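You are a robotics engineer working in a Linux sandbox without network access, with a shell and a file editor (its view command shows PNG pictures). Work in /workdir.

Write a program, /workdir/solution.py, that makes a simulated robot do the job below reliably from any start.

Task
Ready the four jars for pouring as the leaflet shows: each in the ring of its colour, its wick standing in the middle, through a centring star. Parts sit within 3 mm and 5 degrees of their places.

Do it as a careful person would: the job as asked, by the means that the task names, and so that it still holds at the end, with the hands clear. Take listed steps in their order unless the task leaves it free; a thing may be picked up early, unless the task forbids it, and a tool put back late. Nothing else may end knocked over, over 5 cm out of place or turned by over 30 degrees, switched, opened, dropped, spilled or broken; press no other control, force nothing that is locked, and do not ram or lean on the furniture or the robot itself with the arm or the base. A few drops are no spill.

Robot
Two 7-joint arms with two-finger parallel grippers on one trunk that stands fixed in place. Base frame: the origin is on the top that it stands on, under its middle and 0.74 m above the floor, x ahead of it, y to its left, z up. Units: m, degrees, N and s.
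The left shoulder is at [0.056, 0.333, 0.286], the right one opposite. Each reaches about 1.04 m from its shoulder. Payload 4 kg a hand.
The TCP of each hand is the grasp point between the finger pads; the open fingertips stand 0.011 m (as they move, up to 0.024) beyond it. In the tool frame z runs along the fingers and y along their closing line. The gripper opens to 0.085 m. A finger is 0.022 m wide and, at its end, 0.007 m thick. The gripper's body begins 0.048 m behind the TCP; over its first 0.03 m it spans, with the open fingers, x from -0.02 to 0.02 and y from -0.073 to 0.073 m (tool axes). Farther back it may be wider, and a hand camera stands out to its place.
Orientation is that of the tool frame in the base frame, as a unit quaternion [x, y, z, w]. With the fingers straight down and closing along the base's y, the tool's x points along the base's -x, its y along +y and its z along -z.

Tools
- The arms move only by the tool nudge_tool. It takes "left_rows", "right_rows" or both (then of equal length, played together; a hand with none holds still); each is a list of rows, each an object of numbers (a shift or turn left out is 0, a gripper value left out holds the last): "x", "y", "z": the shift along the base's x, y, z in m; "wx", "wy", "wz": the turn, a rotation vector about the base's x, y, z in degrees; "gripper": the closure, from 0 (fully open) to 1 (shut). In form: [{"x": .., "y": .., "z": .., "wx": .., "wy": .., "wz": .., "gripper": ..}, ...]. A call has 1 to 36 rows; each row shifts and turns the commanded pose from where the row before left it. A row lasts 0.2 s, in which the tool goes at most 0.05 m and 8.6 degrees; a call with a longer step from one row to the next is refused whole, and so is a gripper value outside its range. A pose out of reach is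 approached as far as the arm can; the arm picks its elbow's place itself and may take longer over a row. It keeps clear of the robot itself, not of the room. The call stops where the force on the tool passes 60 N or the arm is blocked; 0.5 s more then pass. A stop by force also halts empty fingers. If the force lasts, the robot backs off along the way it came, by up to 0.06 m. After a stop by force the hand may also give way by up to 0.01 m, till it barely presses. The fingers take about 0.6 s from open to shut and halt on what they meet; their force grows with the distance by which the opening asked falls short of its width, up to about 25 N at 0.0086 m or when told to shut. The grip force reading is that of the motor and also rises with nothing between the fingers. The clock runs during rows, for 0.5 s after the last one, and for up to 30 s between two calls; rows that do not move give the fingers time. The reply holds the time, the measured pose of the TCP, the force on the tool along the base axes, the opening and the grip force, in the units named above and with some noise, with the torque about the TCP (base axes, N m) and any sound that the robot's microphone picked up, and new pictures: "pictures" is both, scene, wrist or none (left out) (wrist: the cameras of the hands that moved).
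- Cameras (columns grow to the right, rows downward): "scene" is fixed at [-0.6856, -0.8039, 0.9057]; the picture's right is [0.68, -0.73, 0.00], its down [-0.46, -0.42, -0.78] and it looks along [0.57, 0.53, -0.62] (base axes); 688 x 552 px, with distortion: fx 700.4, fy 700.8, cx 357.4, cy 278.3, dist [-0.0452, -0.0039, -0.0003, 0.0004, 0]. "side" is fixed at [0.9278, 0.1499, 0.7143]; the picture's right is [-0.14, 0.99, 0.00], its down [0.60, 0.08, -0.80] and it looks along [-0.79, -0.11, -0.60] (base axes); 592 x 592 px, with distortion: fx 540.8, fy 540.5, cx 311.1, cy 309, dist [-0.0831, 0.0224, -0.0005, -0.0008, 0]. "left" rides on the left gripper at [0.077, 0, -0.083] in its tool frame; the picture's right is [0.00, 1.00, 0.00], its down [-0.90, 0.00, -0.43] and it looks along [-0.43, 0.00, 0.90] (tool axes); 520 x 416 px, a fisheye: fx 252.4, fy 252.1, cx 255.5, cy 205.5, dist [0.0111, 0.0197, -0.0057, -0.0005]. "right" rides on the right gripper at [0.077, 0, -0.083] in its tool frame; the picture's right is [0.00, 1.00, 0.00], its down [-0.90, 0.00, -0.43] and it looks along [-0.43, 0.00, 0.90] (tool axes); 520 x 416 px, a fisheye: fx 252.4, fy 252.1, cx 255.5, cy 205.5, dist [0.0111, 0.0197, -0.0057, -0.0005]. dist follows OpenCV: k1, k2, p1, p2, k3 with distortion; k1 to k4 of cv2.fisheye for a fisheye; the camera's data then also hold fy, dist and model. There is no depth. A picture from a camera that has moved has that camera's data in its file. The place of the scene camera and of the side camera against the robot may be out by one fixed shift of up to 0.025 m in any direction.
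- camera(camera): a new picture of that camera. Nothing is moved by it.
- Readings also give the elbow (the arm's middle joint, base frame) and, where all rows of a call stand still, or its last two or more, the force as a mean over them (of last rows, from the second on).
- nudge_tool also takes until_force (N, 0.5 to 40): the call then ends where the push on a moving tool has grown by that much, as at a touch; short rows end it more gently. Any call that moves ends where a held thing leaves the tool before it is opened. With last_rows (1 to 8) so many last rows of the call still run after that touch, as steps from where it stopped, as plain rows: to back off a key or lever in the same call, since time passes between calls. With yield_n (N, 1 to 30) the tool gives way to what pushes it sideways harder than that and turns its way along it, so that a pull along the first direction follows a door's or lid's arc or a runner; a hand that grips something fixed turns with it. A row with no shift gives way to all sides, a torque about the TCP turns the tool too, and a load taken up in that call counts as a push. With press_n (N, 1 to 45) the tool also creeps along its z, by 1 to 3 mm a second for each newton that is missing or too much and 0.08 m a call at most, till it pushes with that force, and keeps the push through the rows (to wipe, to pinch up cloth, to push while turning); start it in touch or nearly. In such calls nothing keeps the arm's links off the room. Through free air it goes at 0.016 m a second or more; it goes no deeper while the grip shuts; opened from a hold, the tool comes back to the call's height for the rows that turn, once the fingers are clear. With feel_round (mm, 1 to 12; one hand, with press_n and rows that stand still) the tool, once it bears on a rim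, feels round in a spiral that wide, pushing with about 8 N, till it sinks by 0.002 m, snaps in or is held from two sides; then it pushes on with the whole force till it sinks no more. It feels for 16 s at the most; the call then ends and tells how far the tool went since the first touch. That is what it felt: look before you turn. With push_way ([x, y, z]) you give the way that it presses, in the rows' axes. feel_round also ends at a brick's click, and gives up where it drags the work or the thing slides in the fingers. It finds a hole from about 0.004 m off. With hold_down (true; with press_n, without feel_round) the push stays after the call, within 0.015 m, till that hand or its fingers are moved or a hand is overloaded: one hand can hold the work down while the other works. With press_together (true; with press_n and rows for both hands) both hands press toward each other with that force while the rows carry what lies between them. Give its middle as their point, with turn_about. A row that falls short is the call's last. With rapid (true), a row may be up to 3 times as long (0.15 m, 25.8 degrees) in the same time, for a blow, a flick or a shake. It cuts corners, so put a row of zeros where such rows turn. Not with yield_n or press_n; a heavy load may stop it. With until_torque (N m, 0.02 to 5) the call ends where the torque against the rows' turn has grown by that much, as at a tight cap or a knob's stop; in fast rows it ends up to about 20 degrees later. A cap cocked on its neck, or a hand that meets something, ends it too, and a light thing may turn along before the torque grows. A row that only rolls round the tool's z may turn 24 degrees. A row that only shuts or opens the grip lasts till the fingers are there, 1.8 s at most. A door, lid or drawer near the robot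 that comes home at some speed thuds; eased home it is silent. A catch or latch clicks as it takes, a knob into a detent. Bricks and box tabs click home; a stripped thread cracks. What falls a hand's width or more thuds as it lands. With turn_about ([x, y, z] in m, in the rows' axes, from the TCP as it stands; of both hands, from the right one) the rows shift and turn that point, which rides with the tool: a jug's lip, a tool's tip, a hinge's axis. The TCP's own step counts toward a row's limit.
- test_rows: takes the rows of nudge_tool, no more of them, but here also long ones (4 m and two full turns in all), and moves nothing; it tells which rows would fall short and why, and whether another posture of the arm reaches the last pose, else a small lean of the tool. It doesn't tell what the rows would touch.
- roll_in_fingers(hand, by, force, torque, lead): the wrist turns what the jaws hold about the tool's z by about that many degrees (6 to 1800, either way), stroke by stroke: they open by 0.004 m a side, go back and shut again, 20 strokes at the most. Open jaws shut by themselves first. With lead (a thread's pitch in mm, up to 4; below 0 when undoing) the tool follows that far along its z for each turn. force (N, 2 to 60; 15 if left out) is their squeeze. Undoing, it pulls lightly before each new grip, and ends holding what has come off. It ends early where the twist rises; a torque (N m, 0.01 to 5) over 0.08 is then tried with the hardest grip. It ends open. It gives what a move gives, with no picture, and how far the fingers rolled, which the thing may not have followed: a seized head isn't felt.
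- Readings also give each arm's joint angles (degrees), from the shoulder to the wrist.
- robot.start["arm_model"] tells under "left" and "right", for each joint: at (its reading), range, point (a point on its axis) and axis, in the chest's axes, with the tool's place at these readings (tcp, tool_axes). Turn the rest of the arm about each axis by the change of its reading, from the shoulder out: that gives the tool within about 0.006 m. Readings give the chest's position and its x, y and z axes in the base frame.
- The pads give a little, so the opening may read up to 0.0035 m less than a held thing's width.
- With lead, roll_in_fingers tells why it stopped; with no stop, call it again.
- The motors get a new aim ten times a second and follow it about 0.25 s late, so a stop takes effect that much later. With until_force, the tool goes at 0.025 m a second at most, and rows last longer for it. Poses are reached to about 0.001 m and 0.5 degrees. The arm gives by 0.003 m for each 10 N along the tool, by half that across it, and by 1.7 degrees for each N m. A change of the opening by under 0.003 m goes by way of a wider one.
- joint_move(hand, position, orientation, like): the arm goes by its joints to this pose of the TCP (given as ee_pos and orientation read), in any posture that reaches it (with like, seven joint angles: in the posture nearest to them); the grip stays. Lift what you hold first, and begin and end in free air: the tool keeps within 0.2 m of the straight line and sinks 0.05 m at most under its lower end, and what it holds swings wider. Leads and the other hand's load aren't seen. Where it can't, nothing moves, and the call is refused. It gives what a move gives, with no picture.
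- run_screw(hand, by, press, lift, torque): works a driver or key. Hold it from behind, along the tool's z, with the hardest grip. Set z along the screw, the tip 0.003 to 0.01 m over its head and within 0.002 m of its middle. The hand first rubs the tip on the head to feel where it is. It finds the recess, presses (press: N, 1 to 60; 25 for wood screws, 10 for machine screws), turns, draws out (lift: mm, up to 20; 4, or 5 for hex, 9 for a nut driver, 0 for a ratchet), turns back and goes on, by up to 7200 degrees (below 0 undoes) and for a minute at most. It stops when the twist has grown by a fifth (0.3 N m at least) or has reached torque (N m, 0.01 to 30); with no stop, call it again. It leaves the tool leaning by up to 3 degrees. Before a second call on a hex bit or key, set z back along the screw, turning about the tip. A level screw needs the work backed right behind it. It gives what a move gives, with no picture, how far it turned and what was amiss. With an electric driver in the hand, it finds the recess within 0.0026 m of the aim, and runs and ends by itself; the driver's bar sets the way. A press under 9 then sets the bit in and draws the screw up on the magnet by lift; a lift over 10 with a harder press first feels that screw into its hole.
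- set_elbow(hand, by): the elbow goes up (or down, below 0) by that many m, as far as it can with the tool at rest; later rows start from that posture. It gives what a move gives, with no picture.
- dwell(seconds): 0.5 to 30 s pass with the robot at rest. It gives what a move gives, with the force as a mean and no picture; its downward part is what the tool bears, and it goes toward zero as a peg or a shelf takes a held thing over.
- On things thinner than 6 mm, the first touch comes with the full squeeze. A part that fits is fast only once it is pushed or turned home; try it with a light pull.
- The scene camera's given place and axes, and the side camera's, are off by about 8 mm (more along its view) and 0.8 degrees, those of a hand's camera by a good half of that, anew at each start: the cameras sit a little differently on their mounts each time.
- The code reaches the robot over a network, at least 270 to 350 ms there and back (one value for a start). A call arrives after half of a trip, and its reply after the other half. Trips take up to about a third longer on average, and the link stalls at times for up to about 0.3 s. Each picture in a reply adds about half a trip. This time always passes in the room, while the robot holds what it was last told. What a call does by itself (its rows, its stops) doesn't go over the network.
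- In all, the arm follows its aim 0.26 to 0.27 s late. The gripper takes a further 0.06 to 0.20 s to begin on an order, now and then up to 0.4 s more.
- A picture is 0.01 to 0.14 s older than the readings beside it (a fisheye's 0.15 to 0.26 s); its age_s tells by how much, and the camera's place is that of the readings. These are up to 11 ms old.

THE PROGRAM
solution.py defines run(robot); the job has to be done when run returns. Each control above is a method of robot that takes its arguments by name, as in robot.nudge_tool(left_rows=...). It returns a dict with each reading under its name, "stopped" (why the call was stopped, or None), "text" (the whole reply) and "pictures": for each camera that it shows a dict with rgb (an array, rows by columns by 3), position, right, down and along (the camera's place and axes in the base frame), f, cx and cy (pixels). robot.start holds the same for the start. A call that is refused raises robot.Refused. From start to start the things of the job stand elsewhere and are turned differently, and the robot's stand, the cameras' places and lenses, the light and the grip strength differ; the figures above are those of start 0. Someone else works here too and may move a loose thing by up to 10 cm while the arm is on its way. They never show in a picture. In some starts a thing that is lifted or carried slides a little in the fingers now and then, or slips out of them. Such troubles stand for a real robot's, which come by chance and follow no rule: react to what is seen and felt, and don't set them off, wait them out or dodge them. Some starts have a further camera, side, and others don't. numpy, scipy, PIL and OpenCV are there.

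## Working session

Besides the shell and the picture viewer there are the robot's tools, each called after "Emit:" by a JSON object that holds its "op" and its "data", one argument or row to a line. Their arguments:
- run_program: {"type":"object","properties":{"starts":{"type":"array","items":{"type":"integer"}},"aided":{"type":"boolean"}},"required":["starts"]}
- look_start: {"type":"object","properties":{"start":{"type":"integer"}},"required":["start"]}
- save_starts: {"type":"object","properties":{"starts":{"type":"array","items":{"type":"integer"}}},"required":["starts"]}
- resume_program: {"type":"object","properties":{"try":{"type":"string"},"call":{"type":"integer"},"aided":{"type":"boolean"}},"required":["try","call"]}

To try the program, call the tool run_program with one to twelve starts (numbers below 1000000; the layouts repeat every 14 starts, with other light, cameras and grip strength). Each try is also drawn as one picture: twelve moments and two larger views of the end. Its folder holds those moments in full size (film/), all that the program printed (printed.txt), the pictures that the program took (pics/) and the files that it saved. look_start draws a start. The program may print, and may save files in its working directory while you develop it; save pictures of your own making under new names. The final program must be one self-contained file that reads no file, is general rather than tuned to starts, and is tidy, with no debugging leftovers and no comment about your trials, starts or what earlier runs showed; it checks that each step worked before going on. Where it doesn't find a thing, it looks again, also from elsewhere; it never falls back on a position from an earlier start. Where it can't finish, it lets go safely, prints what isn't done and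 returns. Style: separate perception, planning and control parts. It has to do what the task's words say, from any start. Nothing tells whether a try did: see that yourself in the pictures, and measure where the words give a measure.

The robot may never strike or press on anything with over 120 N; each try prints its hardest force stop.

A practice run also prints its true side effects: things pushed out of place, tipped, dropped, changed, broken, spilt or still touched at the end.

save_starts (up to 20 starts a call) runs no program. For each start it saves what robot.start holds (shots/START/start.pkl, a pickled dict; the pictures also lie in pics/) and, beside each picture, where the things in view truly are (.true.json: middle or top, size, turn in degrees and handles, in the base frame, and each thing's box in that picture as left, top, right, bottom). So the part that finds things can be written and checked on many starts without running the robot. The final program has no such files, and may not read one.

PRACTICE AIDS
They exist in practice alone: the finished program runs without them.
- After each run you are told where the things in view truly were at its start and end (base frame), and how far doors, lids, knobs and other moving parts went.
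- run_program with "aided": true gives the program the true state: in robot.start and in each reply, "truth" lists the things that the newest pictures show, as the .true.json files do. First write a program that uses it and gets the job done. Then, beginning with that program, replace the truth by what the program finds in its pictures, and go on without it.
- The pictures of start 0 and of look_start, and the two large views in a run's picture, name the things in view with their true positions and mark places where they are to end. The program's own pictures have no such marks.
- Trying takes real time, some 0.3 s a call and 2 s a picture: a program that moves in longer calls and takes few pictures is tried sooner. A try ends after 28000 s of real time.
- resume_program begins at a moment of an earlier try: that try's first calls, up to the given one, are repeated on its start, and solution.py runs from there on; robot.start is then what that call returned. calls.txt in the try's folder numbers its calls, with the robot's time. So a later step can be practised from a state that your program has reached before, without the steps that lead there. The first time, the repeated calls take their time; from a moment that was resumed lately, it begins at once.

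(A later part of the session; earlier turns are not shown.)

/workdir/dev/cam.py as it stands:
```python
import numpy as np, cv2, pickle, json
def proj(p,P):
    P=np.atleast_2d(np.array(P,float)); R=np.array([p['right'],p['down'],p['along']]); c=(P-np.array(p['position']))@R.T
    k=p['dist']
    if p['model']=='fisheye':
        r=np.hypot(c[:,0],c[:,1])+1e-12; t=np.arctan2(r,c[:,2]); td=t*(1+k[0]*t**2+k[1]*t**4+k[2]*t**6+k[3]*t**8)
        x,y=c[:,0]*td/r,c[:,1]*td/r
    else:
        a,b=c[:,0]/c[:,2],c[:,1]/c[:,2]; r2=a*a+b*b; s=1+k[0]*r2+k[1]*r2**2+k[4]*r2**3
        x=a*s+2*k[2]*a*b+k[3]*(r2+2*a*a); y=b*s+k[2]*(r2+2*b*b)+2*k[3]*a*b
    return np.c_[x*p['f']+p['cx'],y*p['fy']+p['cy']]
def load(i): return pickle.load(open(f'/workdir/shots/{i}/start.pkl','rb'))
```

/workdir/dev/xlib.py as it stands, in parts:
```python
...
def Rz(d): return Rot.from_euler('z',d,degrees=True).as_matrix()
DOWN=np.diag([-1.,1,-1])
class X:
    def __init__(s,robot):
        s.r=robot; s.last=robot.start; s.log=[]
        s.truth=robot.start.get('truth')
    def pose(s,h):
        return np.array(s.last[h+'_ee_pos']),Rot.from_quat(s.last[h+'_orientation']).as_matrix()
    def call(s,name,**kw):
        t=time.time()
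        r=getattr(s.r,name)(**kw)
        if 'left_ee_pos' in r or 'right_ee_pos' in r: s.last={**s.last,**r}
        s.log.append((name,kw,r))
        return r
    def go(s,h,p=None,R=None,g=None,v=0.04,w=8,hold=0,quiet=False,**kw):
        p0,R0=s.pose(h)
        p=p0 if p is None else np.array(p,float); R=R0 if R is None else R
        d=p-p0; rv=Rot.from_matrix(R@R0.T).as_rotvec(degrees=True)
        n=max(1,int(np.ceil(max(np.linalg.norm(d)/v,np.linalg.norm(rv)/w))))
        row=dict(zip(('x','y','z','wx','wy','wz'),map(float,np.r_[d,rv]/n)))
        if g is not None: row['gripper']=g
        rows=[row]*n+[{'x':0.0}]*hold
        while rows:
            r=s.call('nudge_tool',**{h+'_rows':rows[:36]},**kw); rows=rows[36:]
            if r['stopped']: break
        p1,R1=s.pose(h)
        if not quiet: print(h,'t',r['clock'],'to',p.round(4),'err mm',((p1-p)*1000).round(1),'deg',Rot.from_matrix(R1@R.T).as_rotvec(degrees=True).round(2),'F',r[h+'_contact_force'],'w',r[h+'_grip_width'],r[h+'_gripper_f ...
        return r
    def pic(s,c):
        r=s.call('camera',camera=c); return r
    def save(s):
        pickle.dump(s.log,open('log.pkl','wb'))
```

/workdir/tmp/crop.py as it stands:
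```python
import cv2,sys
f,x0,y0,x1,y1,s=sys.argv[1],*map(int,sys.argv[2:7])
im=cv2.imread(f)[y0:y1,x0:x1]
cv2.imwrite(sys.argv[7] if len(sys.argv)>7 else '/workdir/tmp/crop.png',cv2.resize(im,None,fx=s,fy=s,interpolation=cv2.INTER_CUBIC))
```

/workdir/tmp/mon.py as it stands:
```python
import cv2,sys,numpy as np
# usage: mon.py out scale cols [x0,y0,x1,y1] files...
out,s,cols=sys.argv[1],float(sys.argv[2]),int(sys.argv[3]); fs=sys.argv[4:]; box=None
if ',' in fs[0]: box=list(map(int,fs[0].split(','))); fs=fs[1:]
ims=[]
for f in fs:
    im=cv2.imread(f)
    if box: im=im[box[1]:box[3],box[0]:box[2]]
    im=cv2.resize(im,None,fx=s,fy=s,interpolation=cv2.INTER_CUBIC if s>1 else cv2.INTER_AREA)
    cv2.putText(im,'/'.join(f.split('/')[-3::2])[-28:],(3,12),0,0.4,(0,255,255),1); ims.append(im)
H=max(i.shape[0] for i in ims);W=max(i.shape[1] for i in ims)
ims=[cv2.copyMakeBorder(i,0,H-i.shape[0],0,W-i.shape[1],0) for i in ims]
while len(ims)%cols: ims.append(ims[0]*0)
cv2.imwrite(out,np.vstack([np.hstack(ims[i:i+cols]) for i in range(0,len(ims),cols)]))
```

View /workdir/tmp/c1.png

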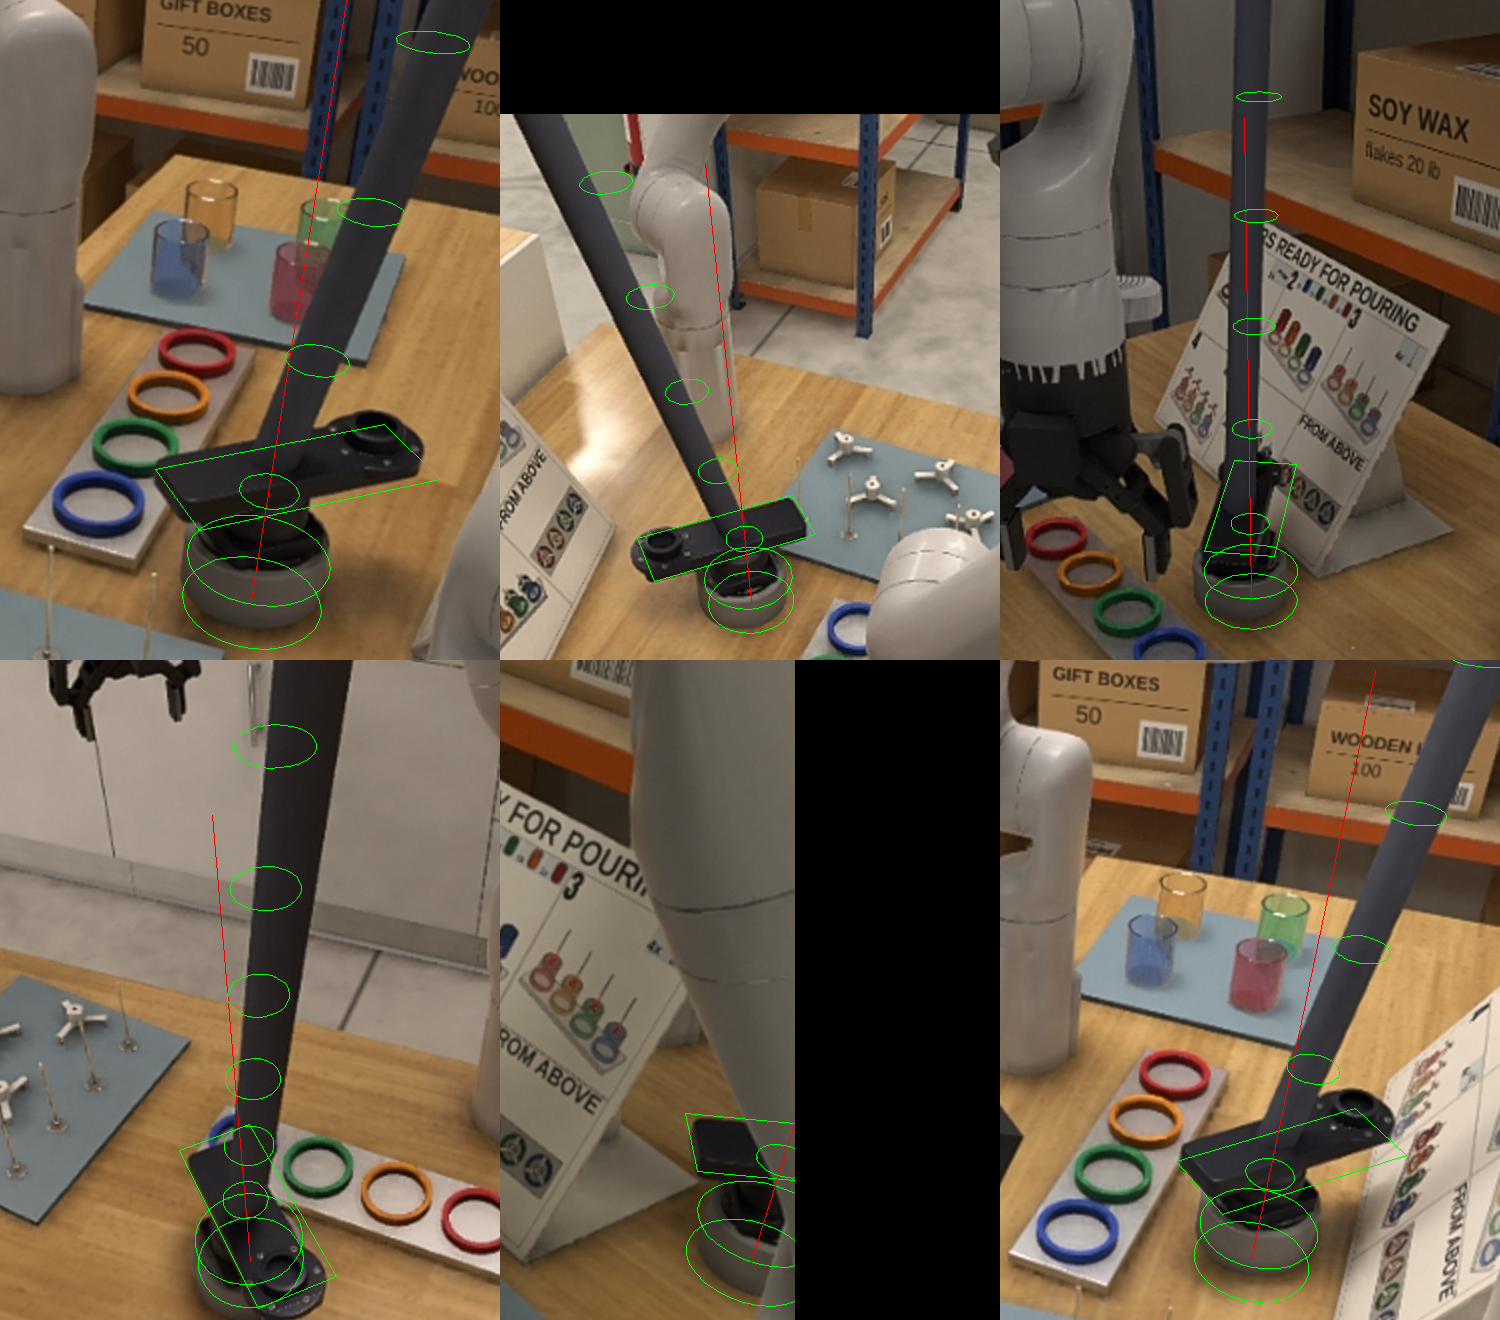

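```bash
cd /workdir; python3 - <<'E'
s=open('dev/xlib.py').read()
s=s.replace("s.truth=robot.start.get('truth')","s.truth=robot.start.get('truth'); s.cmd={h:s.pose(h) for h in ('left','right')}")
s=s.replace("        p0,R0=s.pose(h)\n","        p0,R0=s.cmd[h]\n")
s=s.replace("        p1,R1=s.pose(h)\n","        p1,R1=s.pose(h); s.cmd[h]=(p1,R1) if r['stopped'] else (p,R)\n")
s=s.replace("r[h+'_gripper_force'],r['stopped'])","r[h+'_gripper_force'],r['stopped'],s.extra(r))")
s+='''    def extra(s,r):
        return {k:v for k,v in r.items() if k not in s.r.start and 'joints allow' not in k}
    def jm(s,h,p,R,**kw):
        try:
            r=s.call('joint_move',hand=h,position=list(map(float,p)),orientation=Rot.from_matrix(R).as_quat().tolist(),**kw)
        except s.r.Refused as e:
            print('jm refused',e); return None
        p1,R1=s.pose(h); s.cmd[h]=(np.array(p),R)
        print('jm',h,r['clock'],((p1-p)*1000).round(1),r[h+'_joint angles'],r['stopped'],s.extra(r)); return r
def Ry(d): return Rot.from_euler('y',d,degrees=True).as_matrix()
def Rx(d): return Rot.from_euler('x',d,degrees=True).as_matrix()
def u(d): return np.array([np.cos(np.radians(d)),np.sin(np.radians(d)),0])
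Z=np.array([0,0,1.])
'''
open('dev/xlib.py','w').write(s)
E
cat > dev/e2.py <<'E'
def run(robot):
    x=X(robot); H='right'
    x.go(H,[0.42,0.22,0.15],DOWN,g=1.0)
    p=np.array([0.45,0.2,0.05]); x.go(H,p)
    x.go(H,p,hold=2)
    for d in ([.0005,0,0],[.0005,0,0],[.0005,0,0],[-.0005,0,0],[-.0005,0,0],[-.0005,0,0],[0,.001,0],[0,-.001,0],[0,0,-.01]):
        p=p+d; x.go(H,p)
    x.go(H,p-Z*.03,v=.002,until_force=3)
    x.go(H,None,hold=2)
    x.go(H,p,g=0.36,hold=3)
    x.go(H,p-Z*.03,v=.002,until_force=3)
    x.go(H,p+Z*.12,g=0.6)
    s=np.array([0.309,0.281,0])-u(139+90)*.0066
    R=Rz(139+90-180)@DOWN
    x.go(H,s+Z*.16,Rz(-11)@DOWN); x.pic(H)
    R=Rz(-11)@DOWN
    x.go(H,s+Z*.075,R); x.pic(H)
    x.go(H,s+Z*.049,R,v=.01); x.pic(H)
    x.go(H,g=1,hold=3); x.pic(H)
    x.go(H,s+Z*.16,R,v=.02); x.pic(H)
    x.go(H,[0.45,0.15,0.36],DOWN); x.pic(H)
    # left camera looks at it
    RL=np.array([[0,0,-1.],[1,0,0],[0,-1,0]]).T
    RL=np.c_[np.cross([1,0,0],[0,-1,0]),[1,0,0],[0,-1,0]]
    x.jm('left',[0.45,0.3,0.36],RL); x.pic('left')
    x.go('left',[0.45,0.2,0.30],RL); x.pic('left')
    x.go('left',[0.45,0.14,0.28],RL); x.pic('left')
    x.go('left',[0.45,0.3,0.33],RL)
    x.go(H,[0.45,0.15,0.36],Rx(55)@DOWN); x.pic('left'); x.pic('scene')
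    x.go('left',[0.45,0.19,0.36],RL); x.pic('left'); x.pic(H)
    x.go('left',[0.45,0.3,0.33],RL)
    x.go(H,[0.45,0.15,0.32],Rz(-90)@DOWN); x.pic('left')
    x.go('left',[0.45,0.21,0.35],RL); x.pic('left'); x.pic('scene'); x.pic('side')
    x.save()
E
cat dev/xlib.py dev/e2.py > solution.py
```

```text
(no output)
```

Emit:
{"op": "run_program", "data": {
  "starts": [5],
  "aided": true
}}

```text
start 5: the program ran to its end; ended at 69 s after 49 calls; force stops 0; side effects: ready star is still touched; picture: runs/004_start5/film.png
truly, at the start (base frame, m): pouring jig middle [0.496, -0.004, 0.014], turned 130.0 degrees; class jar middle [0.69, -0.256, 0.04], turned 125.0 degrees; tabbed wick middle [0.366, 0.239, 0.057], turned 139.0 degrees; centring star middle [0.309, 0.281, 0.022], turned 139.0 degrees; class jar middle [0.851, -0.277, 0.04], turned 125.0 degrees; tabbed wick middle [0.322, 0.19, 0.057], turned 139.0 degrees; centring star middle [0.215, 0.276, 0.022], turned 164.0 degrees; class jar middle [0.753, -0.346, 0.04], turned 125.0 degrees; tabbed wick middle [0.279, 0.14, 0.057], turned 139.0 degrees; centring star middle [0.227, 0.18, 0.022], turned -171.0 degrees; class jar middle [0.788, -0.187, 0.04], turned 125.0 degrees; tabbed wick middle [0.235, 0.09, 0.057], turned 139.0 degrees; centring star middle [0.134, 0.177, 0.022], turned -146.0 degrees; wicking leaflet middle [0.269, -0.225, 0.133], turned 136.0 degrees; wick board middle [0.252, 0.208, 0.005], turned 139.0 degrees
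truly, at the end (base frame, m): pouring jig middle [0.496, -0.004, 0.014], turned 130.0 degrees; class jar middle [0.69, -0.256, 0.04], turned 125.0 degrees; tabbed wick middle [0.366, 0.239, 0.057], turned 139.0 degrees; centring star middle [0.444, 0.155, 0.293], turned 61.0 degrees; class jar middle [0.851, -0.277, 0.04], turned 125.0 degrees; tabbed wick middle [0.322, 0.19, 0.057], turned 139.0 degrees; centring star middle [0.215, 0.276, 0.022], turned 164.0 degrees; class jar middle [0.753, -0.346, 0.04], turned 125.0 degrees; tabbed wick middle [0.279, 0.14, 0.057], turned 139.0 degrees; centring star middle [0.227, 0.18, 0.022], turned -171.0 degrees; class jar middle [0.788, -0.187, 0.04], turned 125.0 degrees; tabbed wick middle [0.235, 0.09, 0.057], turned 139.0 degrees; centring star middle [0.134, 0.177, 0.022], turned -146.0 degrees; wick board middle [0.252, 0.208, 0.005], turned 139.0 degrees
2, -0.08, 0.15], 'right_mean force': [-0.06, -0.07, 0.12]}
right t 24.8 to [0.45 0.2  0.01] err mm [-0.4  0.4 10. ] deg [ 0.11 -0.   -0.  ] F [0.6, -0.3, 0.5] w 0.0549 0.0 stopped in row 13 (right hand): the force on the tool changed by as much as was asked; the commanded pose now lies on the row's line, as far along as the tool got {'stopped in row 13 (right hand)': "the force on the tool changed by as much as was asked; the commanded pose now lies on the row's line, as far along as the tool got"}
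right t 26.6 to [0.45 0.2  0.16] err mm [0.5 0.6 1.3] deg [ 0.11 -0.11  0.  ] F [0.0, 0.3, 0.4] w 0.0341 0.0 None {}
right t 28.4 to [0.3133 0.286  0.16  ] err mm [ 2.4  1.7 -1.1] deg [-0.14 -0.22  0.33] F [-0.9, -0.3, 0.2] w 0.0341 0.0 None {}
right t 30.7 to [0.3133 0.286  0.075 ] err mm [-0.3  1.7 -0.7] deg [0.   0.   0.45] F [0.5, -0.2, 0.5] w 0.0341 0.1 None {}
right t 32.7 to [0.3133 0.286  0.049 ] err mm [-0.3  1.3 -1.5] deg [0.   0.   0.45] F [0.2, -0.2, -0.2] w 0.0341 0.0 None {}
right t 35.3 to [0.3133 0.286  0.049 ] err mm [-0.2  1.6 -0.7] deg [0.   0.   0.45] F [0.0, 1.4, 0.7] w 0.017 39.9 None {'left_mean force': [-0.09, 0.02, 0.0], 'right_mean force': [-0.16, 0.15, 0.24]}
right t 37.9 to [0.3133 0.286  0.16  ] err mm [-0.6  1.2 -1.3] deg [0.   0.   0.45] F [0.0, -0.1, -0.4] w 0.017 40.0 None {}
right t 41.5 to [0.45 0.15 0.36] err mm [-1.5  0.8  0.8] deg [-0.11 -0.23  0.34] F [0.9, 0.5, -0.2] w 0.017 39.9 None {}
jm left 47.9 [ 0.4 -0.6 -0.1] [107.7, -58.0, 119.7, 100.2, -36.8, 81.1, -58.9] None {}
left t 49.9 to [0.45 0.2  0.3 ] err mm [-0.3 -1.9 -0.6] deg [-0.34 -0.11 -0.23] F [-0.1, -0.3, -0.2] w 0.0852 0.0 None {}
left t 51.6 to [0.45 0.14 0.28] err mm [ 0.5 -0.8 -1.1] deg [-0.34 -0.11 -0.23] F [-0.9, -0.1, -1.0] w 0.0852 0.0 None {}
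left t 54.0 to [0.45 0.3  0.33] err mm [-0.1 -0.7 -0.7] deg [-0.   -0.11  0.11] F [0.9, -0.6, 0.3] w 0.0852 0.0 None {}
right t 56.7 to [0.45 0.15 0.36] err mm [-0.5  1.1 -0.4] deg [ 0.03 -0.36  0.2 ] F [-0.7, 0.2, -0.1] w 0.017 40.0 None {}
left t 59.2 to [0.45 0.19 0.36] err mm [ 0.5  0.  -0.9] deg [-0.17 -0.06 -0.17] F [0.1, -0.1, -0.1] w 0.0852 0.1 None {}
left t 61.7 to [0.45 0.3  0.33] err mm [-1.5  1.   0.4] deg [-0.11 -0.11  0.  ] F [0.1, -0.2, -0.2] w 0.0852 0.0 None {}
right t 65.3 to [0.45 0.15 0.32] err mm [-0.2  1.1 -0.8] deg [-0.24  0.08  0.16] F [0.4, 0.4, 0.5] w 0.017 39.4 None {}
left t 67.2 to [0.45 0.21 0.35] err mm [-0.7  2.4  0. ] deg [-0.11 -0.11 -0.23] F [-0.2, 0.2, 0.8] w 0.0852 0.1 None {}
```

```bash
cd /workdir; head -17 runs/004_start5/printed.txt | cut -c1-130; P=runs/004_start5/pics; ls $P | grep png | tr '\n' ' '; python3 tmp/mon.py tmp/c2.png 0.75 4 $(ls $P/*.png | grep -v 000_ | grep -v -e scene -e side)
```

```text
right t 2.4 to [0.42 0.22 0.15] err mm [-1.5  1.   1. ] deg [-0.23  0.   -0.11] F [0.8, 0.6, 0.0] w 0.0 31.7 None {}
right t 3.9 to [0.45 0.2  0.05] err mm [-1.8 -0.6 -0.5] deg [ 0.    0.   -0.23] F [0.2, -0.1, 0.7] w 0.0 31.6 None {}
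right t 5.3 to [0.45 0.2  0.05] err mm [-2.  -0.9 -0.9] deg [ 0.    0.   -0.23] F [0.1, -0.8, -0.4] w 0.0 31.4 None {'left_mean fo
right t 6.4 to [0.4505 0.2    0.05  ] err mm [-1.5 -0.2  0.2] deg [ 0.    0.   -0.23] F [0.0, 0.1, 0.1] w 0.0 31.7 None {}
right t 7.5 to [0.451 0.2   0.05 ] err mm [-0.9 -0.3 -0.2] deg [ 0.    0.   -0.23] F [-0.3, -1.2, 0.4] w 0.0 31.5 None {}
right t 8.6 to [0.4515 0.2    0.05  ] err mm [-1.6 -0.1 -0.7] deg [ 0.    0.   -0.23] F [0.9, 0.2, 0.1] w 0.0 31.2 None {}
right t 9.7 to [0.451 0.2   0.05 ] err mm [-1.1 -0.1 -0.7] deg [ 0.    0.   -0.23] F [-0.6, 0.0, -0.4] w 0.0 31.5 None {}
right t 10.7 to [0.4505 0.2    0.05  ] err mm [-0.6 -0.1 -0.7] deg [ 0.    0.   -0.23] F [0.6, 0.2, -0.6] w 0.0 32.4 None {}
right t 11.9 to [0.45 0.2  0.05] err mm [-0.1 -0.1 -0.7] deg [ 0.    0.   -0.23] F [-0.4, 0.6, 0.8] w 0.0 32.0 None {}
right t 12.9 to [0.45  0.201 0.05 ] err mm [-0.9  0.  -0.5] deg [-0.11  0.   -0.11] F [-0.4, -0.9, 0.5] w 0.0 31.7 None {}
right t 14.1 to [0.45 0.2  0.05] err mm [-0.7  1.  -0.3] deg [ 0.    0.   -0.11] F [0.4, 0.1, -0.5] w 0.0 31.9 None {}
right t 15.1 to [0.45 0.2  0.04] err mm [ 0.3 -0.2  0.2] deg [-0.11  0.   -0.23] F [-0.6, -0.1, -0.2] w 0.0 31.5 None {}
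right t 18.2 to [0.45 0.2  0.01] err mm [ 0.6 -0.8 13.9] deg [-0.11  0.   -0.23] F [0.1, 0.4, 0.0] w 0.0 32.2 stopped in row 11 (r
right t 19.7 to [0.4506 0.1992 0.0239] err mm [0.  0.1 0. ] deg [ 0.11 -0.   -0.  ] F [-0.1, -1.3, 0.7] w 0.0 32.4 None {'left_mea
right t 21.4 to [0.45 0.2  0.04] err mm [-1.   0.2  1.1] deg [ 0.23 -0.12  0.  ] F [0.0, 0.9, -0.1] w 0.0549 0.1 None {'left_mean 
right t 24.8 to [0.45 0.2  0.01] err mm [-0.4  0.4 10. ] deg [ 0.11 -0.   -0.  ] F [0.6, -0.3, 0.5] w 0.0549 0.0 stopped in row 13
right t 26.6 to [0.45 0.2  0.16] err mm [0.5 0.6 1.3] deg [ 0.11 -0.11  0.  ] F [0.0, 0.3, 0.4] w 0.0341 0.0 None {}
000_left.png 000_right.png 000_scene.png 000_side.png 023_right.png 026_right.png 028_right.png 030_right.png 033_right.png 035_right.png 038_left.png 040_left.png 042_left.png 046_left.png 047_scene.png 049_left.png 050_right.png 054_left.png 056_left.png 057_scene.png 058_side.png 
```

View /workdir/tmp/c2.png

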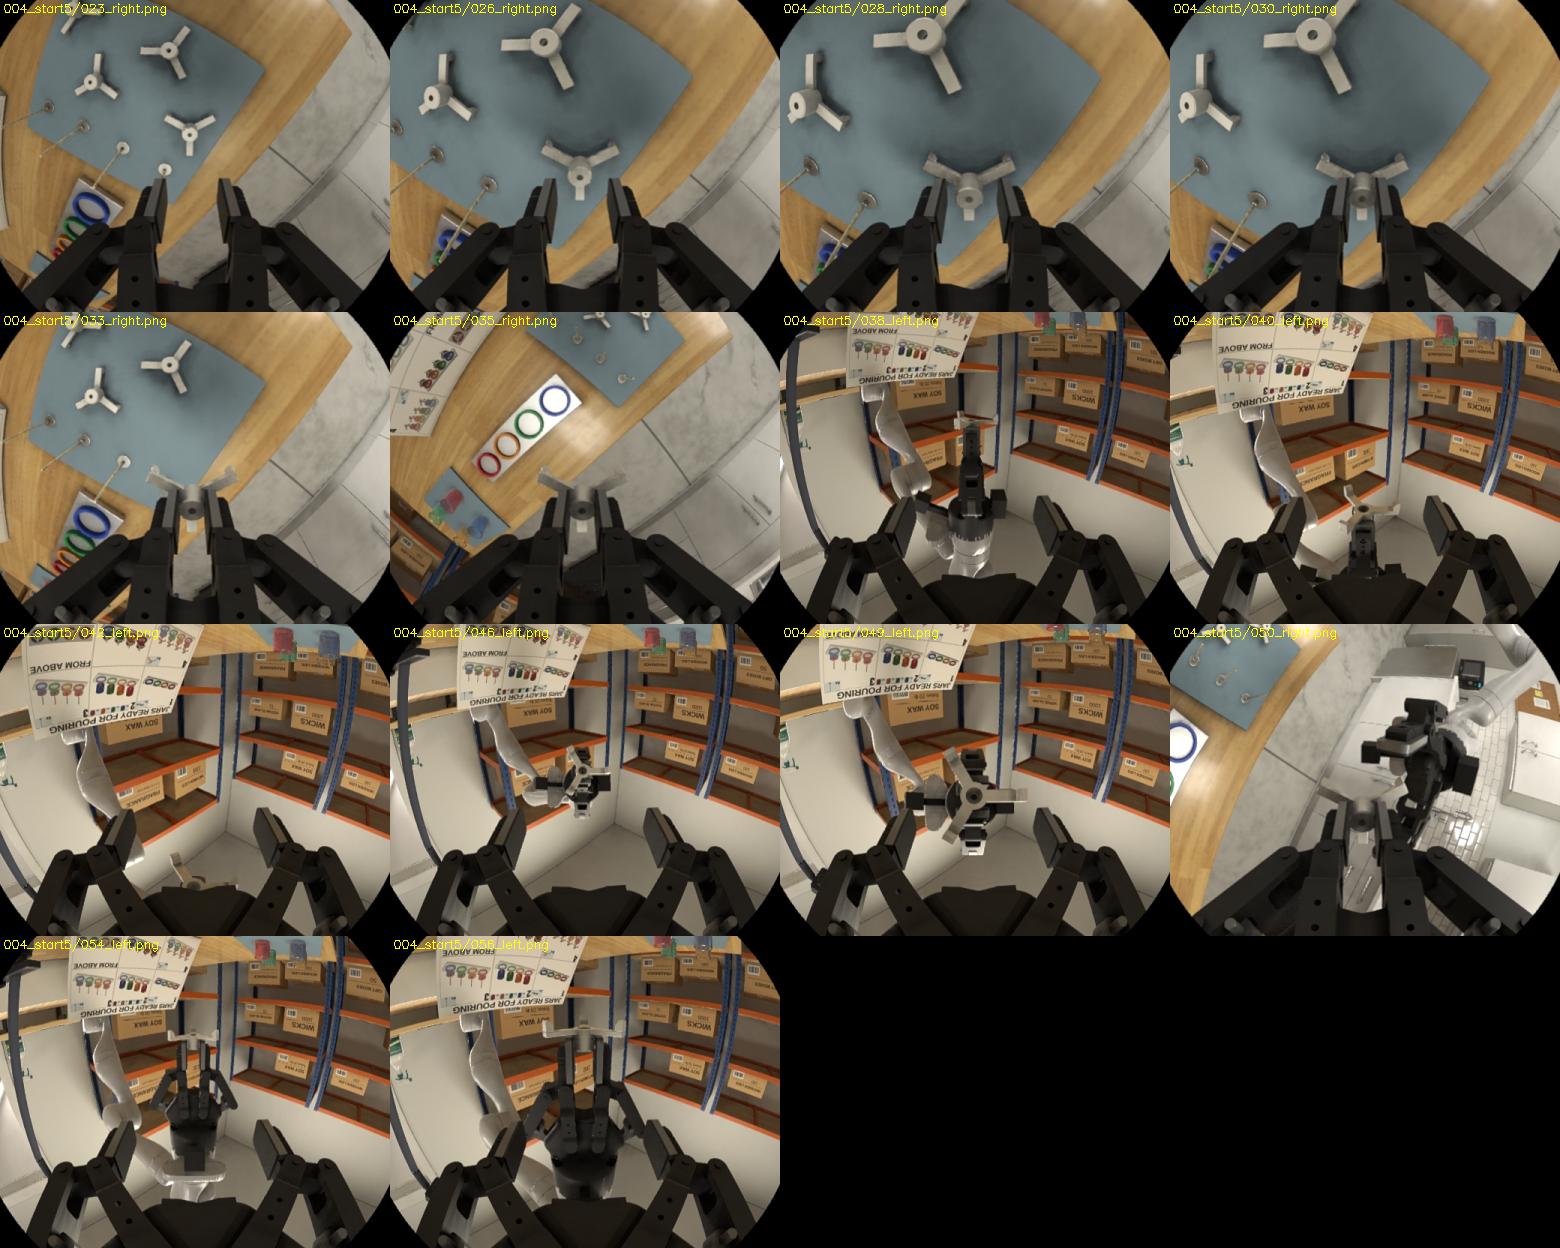

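```bash
cd /workdir; P=runs/004_start5/pics; python3 tmp/crop.py $P/049_left.png 160 150 350 320 4 tmp/a1.png; python3 tmp/crop.py $P/056_left.png 165 80 355 250 4 tmp/a2.png; python3 tmp/crop.py $P/030_right.png 100 0 290 170 4 tmp/a3.png; python3 tmp/crop.py $P/033_right.png 160 170 350 340 4 tmp/a4.png; python3 tmp/mon.py tmp/c2.png 1 2 tmp/a[1-4].png
```

```text
(no output)
```

View /workdir/tmp/c2.png

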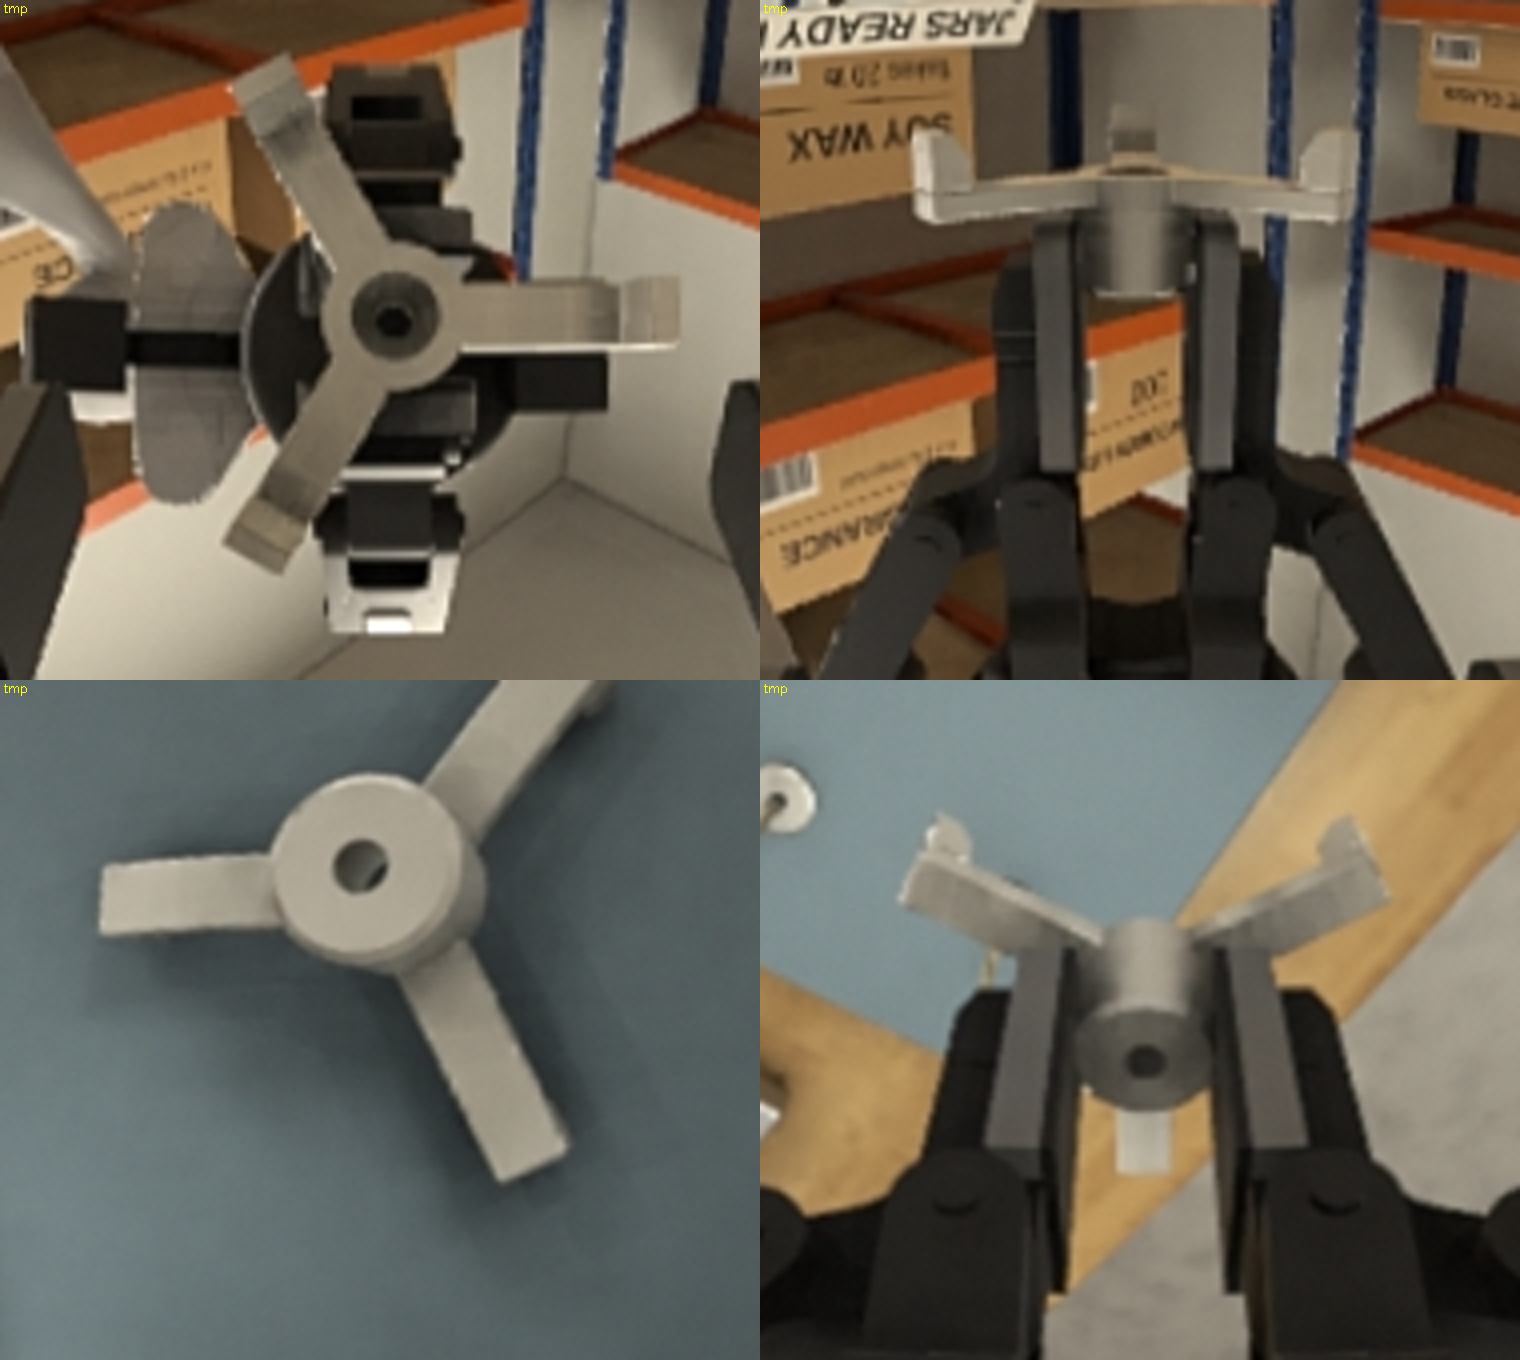

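```bash
cd /workdir
cat >> dev/xlib.py <<'E'
def HT(h,t): return Rz(h)@Ry(-t)@np.diag([1.,-1,-1])
B=np.array([.06,-.33,0])
def cyl(x,goal,run=True):
    p,R=x.cmd['right']
    if not hasattr(x,'c'):
        d=p-B; th=np.degrees(np.arctan2(d[1],d[0])); x.c=np.array([th,np.hypot(*d[:2]),p[2],180-th,0])
    g=np.array(goal,float); D=g-x.c
    n=int(max(abs(D[0]+D[3])/7+abs(D[4])/7,(abs(np.radians(D[0]))*.4+abs(D[1])+abs(D[2]))/.04))+1
    rows=[]
    for i in range(1,n+1):
        c=x.c+D*i/n; q=B+u(c[0])*c[1]+Z*c[2]; S=HT(c[0]+c[3],c[4])
        rows.append(dict(zip(('x','y','z','wx','wy','wz'),map(float,np.r_[q-p,Rot.from_matrix(S@R.T).as_rotvec(degrees=True)])))); p,R=q,S
    t=x.call('test_rows',right_rows=rows[:36])['text']
    if 'short' in t or not run: print(goal,'TEST',t); return
    while rows:
        r=x.call('nudge_tool',right_rows=rows[:36]); rows=rows[36:]
    x.cmd['right']=(p,R); x.c=g
    print(goal,t[:30],r['clock'],((x.pose('right')[0]-p)*1000).round(1),r['right_joint angles'],r['right_elbow'],r['stopped'])
E
cat > dev/e3.py <<'E'
def run(robot):
    x=X(robot); H='right'
    for g in ([45,.33,.3,0,0],[90,.2,.25,-40,0],[135,.2,.25,0,0],[170,.22,.25,0,0],[200,.24,.25,0,0],'pic',[215,.32,.12,0,0],'pic',[211,.21,.12,0,-15],'pic',[240,.25,.15,0,0],[184,.26,.12,0,-20],'pic',
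       [162,.143,.15,0,-22],'pic',[162,.143,.07,0,-22],[128,.129,.07,0,-25],'pic',[98,.16,.07,0,-20],'pic',[81,.218,.07,0,-10],[81,.218,.07,-40,-12],'pic',[81,.218,.2,-40,-12],[60,.33,.2,0,-20],'pic',[80,.43,.2,0,-20],'pic',[60,.33,.2,0,-20],[81,.218,.2,-40,-12],[128,.15,.2,0,-20],[162,.143,.07,0,-22],[162,.2,.25,0,0],[162,.2,.25,150,0],[162,.143,.15,150,25],[162,.143,.07,150,25],'pic',[162,.2,.25,150,0],[162,.2,.25,0,0]):
        if g=='pic': x.pic(H)
        else: cyl(x,g)
    p,R=x.cmd[H]
    x.jm(H,p,R,like=[0,-10,160,130,0,40,0])
    for g in ([200,.24,.25,0,0],[215,.32,.12,0,0],[184,.26,.12,0,-20],[128,.129,.07,0,-25],[81,.218,.2,-40,-12],[60,.33,.2,0,-20]):
        cyl(x,g)
    x.save()
E
cat dev/xlib.py dev/e3.py > solution.py
```

```text
(no output)
```

Emit:
{"op": "run_program", "data": {
  "starts": [3],
  "aided": true
}}

```text
start 3: the program ran to its end; ended at 106 s after 80 calls; force stops 0; side effects: none; picture: runs/005_start3/film.png
truly, at the start (base frame, m): pouring jig middle [0.009, -0.2, 0.014], turned 45.0 degrees; class jar middle [-0.2, -0.351, 0.04], turned 41.0 degrees; tabbed wick middle [0.24, -0.055, 0.057], turned 43.0 degrees; centring star middle [0.287, -0.003, 0.022], turned 43.0 degrees; class jar middle [-0.205, -0.514, 0.04], turned 41.0 degrees; tabbed wick middle [0.195, -0.007, 0.057], turned 43.0 degrees; centring star middle [0.292, 0.091, 0.022], turned 68.0 degrees; class jar middle [-0.284, -0.423, 0.04], turned 41.0 degrees; tabbed wick middle [0.15, 0.041, 0.057], turned 43.0 degrees; centring star middle [0.195, 0.089, 0.022], turned 93.0 degrees; class jar middle [-0.122, -0.441, 0.04], turned 41.0 degrees; tabbed wick middle [0.105, 0.09, 0.057], turned 43.0 degrees; centring star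 middle [0.202, 0.182, 0.022], turned 118.0 degrees; wick board middle [0.221, 0.061, 0.005], turned 43.0 degrees
truly, at the end (base frame, m): pouring jig middle [0.009, -0.2, 0.014], turned 45.0 degrees; class jar middle [-0.2, -0.351, 0.04], turned 41.0 degrees; tabbed wick middle [0.24, -0.055, 0.057], turned 43.0 degrees; centring star middle [0.287, -0.003, 0.022], turned 43.0 degrees; class jar middle [-0.205, -0.514, 0.04], turned 41.0 degrees; tabbed wick middle [0.195, -0.007, 0.057], turned 43.0 degrees; centring star middle [0.292, 0.091, 0.022], turned 68.0 degrees; class jar middle [-0.284, -0.423, 0.04], turned 41.0 degrees; tabbed wick middle [0.15, 0.041, 0.057], turned 43.0 degrees; centring star middle [0.195, 0.089, 0.022], turned 93.0 degrees; class jar middle [-0.122, -0.441, 0.04], turned 41.0 degrees; tabbed wick middle [0.105, 0.09, 0.057], turned 43.0 degrees; centring star middle [0.202, 0.182, 0.022], turned 118.0 degrees; wick board middle [0.221, 0.061, 0.005], turned 43.0 degrees
y row is in reach 53.6 [-2.3  1.   2. ] [-74.5, -46.0, -126.0, 76.6, -26.9, 93.3, 27.7] [-0.0345, -0.0398, 0.574] None
[60, 0.33, 0.2, 0, -20] every row is in reach 56.4 [-0.8  0.6  1. ] [-83.3, -37.4, -116.8, 98.3, -24.5, 83.8, 33.4] [0.0133, -0.0724, 0.6153] None
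[81, 0.218, 0.2, -40, -12] every row is in reach 59.0 [ 0.8 -0.6  0.5] [-42.5, -19.9, -93.7, 124.7, -23.6, 68.4, 3.2] [-0.0564, -0.2389, 0.6784] None
[128, 0.15, 0.2, 0, -20] every row is in reach 63.0 [ 0.4 -0.9  1.6] [4.8, -9.4, -111.9, 128.1, -4.8, 68.1, 15.0] [-0.01, -0.3503, 0.7001] None
[162, 0.143, 0.07, 0, -22] every row is in reach 66.1 [1.1 1.2 1.1] [8.8, -31.3, -137.4, 139.7, -23.0, 40.7, 35.8] [-0.1557, -0.3809, 0.6452] None
[162, 0.2, 0.25, 0, 0] every row is in reach 68.5 [1.5 0.4 2.2] [31.0, 14.8, -137.5, 126.5, 11.1, 64.7, -12.5] [0.156, -0.2889, 0.6937] None
[162, 0.2, 0.25, 150, 0] every row is in reach 74.1 [0.  0.2 0.3] [81.0, 38.1, -121.6, 126.2, 32.4, 78.2, 95.6] [0.1154, -0.0791, 0.6208] None
[162, 0.143, 0.15, 150, 25] every row is in reach 76.2 [0.6 0.5 0.3] [92.6, 54.2, -94.0, 132.7, 33.5, 71.9, 99.9] [0.0549, 0.0079, 0.5374] None
[162, 0.143, 0.07, 150, 25] every row is in reach 77.8 [0.4 0.3 0.5] [100.0, 61.3, -78.6, 137.9, 48.5, 60.9, 94.2] [0.0074, 0.0299, 0.4921] None
[162, 0.2, 0.25, 150, 0] every row is in reach 80.5 [-0.8  1.6  2.1] [80.4, 37.6, -121.4, 125.7, 32.1, 78.3, 96.5] [0.1159, -0.0854, 0.6236] None
[162, 0.2, 0.25, 0, 0] every row is in reach 86.1 [0.3 0.8 0.2] [31.5, 14.3, -136.8, 126.6, 11.0, 64.3, -12.2] [0.1529, -0.2934, 0.6959] None
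jm refused it found no way there; nothing moved
[200, 0.24, 0.25, 0, 0] every row is in reach 89.1 [ 1.8 -0.   0.5] [50.0, 5.5, -148.0, 122.2, 3.5, 62.5, 0.4] [0.0954, -0.3124, 0.7042] None
[215, 0.32, 0.12, 0, 0] every row is in reach 91.8 [-0.7  0.  -0.5] [54.4, -21.1, -150.1, 124.5, -16.6, 38.3, 22.0] [-0.0173, -0.4681, 0.678] None
[184, 0.26, 0.12, 0, -20] every row is in reach 94.6 [0.7 0.6 0. ] [29.5, -30.3, -139.7, 118.0, -16.8, 59.3, 25.3] [-0.1199, -0.4517, 0.6467] None
[128, 0.129, 0.07, 0, -25] every row is in reach 98.8 [ 0.1 -0.2  0.7] [-18.8, -36.8, -127.1, 139.5, -29.3, 46.1, 45.5] [-0.1895, -0.2621, 0.6221] None
[81, 0.218, 0.2, -40, -12] every row is in reach 102.9 [ 0.5 -0.   2.9] [-41.2, -25.4, -87.6, 124.2, -27.3, 72.4, 9.5] [-0.0855, -0.2154, 0.6612] None
[60, 0.33, 0.2, 0, -20] every row is in reach 105.6 [1.5 0.9 0.5] [-82.1, -39.7, -112.9, 97.9, -26.5, 85.3, 36.2] [0.0069, -0.0603, 0.6039] None
```

```bash
cd /workdir; head -18 runs/005_start3/printed.txt | sed 's/every row is in reach//' | cut -c1-260; P=runs/005_start3/pics; python3 tmp/mon.py tmp/c2.png 0.75 4 $(ls $P/*.png | grep -v 000_ | grep -v -e scene -e side)
```

```text
[45, 0.33, 0.3, 0, 0]  5.0 [-0.5  1.7 -0.9] [0.7, 8.3, -50.5, 102.4, 7.0, 72.4, -7.9] [0.1191, -0.337, 0.7021] None
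[90, 0.2, 0.25, -40, 0]  8.8 [-0.5  2.1 -1.9] [14.8, -21.4, -51.8, 126.3, -17.9, 68.2, -7.7] [-0.0917, -0.3769, 0.6724] None
[135, 0.2, 0.25, 0, 0]  12.5 [ 1.8 -0.1  1.4] [57.2, -23.8, -50.9, 126.4, -19.4, 70.0, 36.3] [-0.028, -0.481, 0.6704] None
[170, 0.22, 0.25, 0, 0]  15.0 [ 1.  -1.6 -1.1] [76.6, -29.8, -59.5, 124.1, -26.0, 73.8, 45.4] [0.0202, -0.5407, 0.6475] None
[200, 0.24, 0.25, 0, 0]  17.4 [ 1.8 -0.2 -1.1] [97.3, -34.8, -62.6, 121.9, -31.2, 77.6, 52.3] [0.101, -0.5716, 0.6299] None
[215, 0.32, 0.12, 0, 0]  20.6 [ 1.1  0.6 -2.4] [85.1, -45.1, -96.9, 124.1, -52.6, 62.4, 61.5] [0.0482, -0.6351, 0.5778] None
[211, 0.21, 0.12, 0, -15]  22.9 [ 0.3 -1.5 -0.9] [83.5, -46.2, -93.5, 129.7, -40.3, 68.2, 60.3] [0.0347, -0.6384, 0.5727] None
[240, 0.25, 0.15, 0, 0]  25.9 [-1.1  1.1  0.3] [121.8, -37.8, -83.3, 132.3, -43.9, 61.4, 61.6] [0.2098, -0.5498, 0.615] None
[184, 0.26, 0.12, 0, -20]  29.4 [0.8 0.2 0. ] [50.0, -52.6, -98.4, 117.4, -40.5, 77.9, 56.7] [-0.1466, -0.597, 0.5366] None
[162, 0.143, 0.15, 0, -22]  32.6 [0.6 2.4 1.7] [39.1, -44.5, -84.6, 133.1, -29.7, 73.3, 61.1] [-0.1669, -0.5272, 0.5771] None
[162, 0.143, 0.07, 0, -22]  34.7 [2.4 0.1 0.3] [28.8, -53.1, -100.1, 139.0, -44.8, 62.3, 70.0] [-0.2327, -0.506, 0.5308] None
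[128, 0.129, 0.07, 0, -25]  37.2 [0.2 0.  1.3] [-5.1, -56.0, -98.8, 138.9, -44.0, 65.1, 71.1] [-0.2948, -0.3117, 0.5153] None
[98, 0.16, 0.07, 0, -20]  40.2 [-0.7  0.6  1.3] [-33.6, -56.3, -96.0, 137.2, -47.5, 66.8, 72.1] [-0.2406, -0.1471, 0.5146] None
[81, 0.218, 0.07, 0, -10]  42.8 [ 1.1 -0.4  1.9] [-49.6, -54.7, -93.9, 135.6, -54.9, 65.4, 74.4] [-0.1745, -0.0745, 0.5257] None
[81, 0.218, 0.07, -40, -12]  45.9 [0.2 0.2 0.3] [-63.1, -42.6, -108.6, 136.2, -52.1, 56.7, 34.9] [-0.0812, -0.0791, 0.5895] None
[81, 0.218, 0.2, -40, -12]  48.3 [ 0.7  2.  -0.6] [-41.7, -29.0, -85.1, 124.5, -30.1, 73.9, 13.9] [-0.1037, -0.1991, 0.6485] None
[60, 0.33, 0.2, 0, -20]  50.9 [-0.   1.7  2.7] [-80.9, -41.0, -110.5, 97.4, -27.5, 86.8, 37.4] [0.0041, -0.0535, 0.5967] None
[80, 0.43, 0.2, 0, -20]  53.6 [-2.3  1.   2. ] [-74.5, -46.0, -126.0, 76.6, -26.9, 93.3, 27.7] [-0.0345, -0.0398, 0.574] None
```

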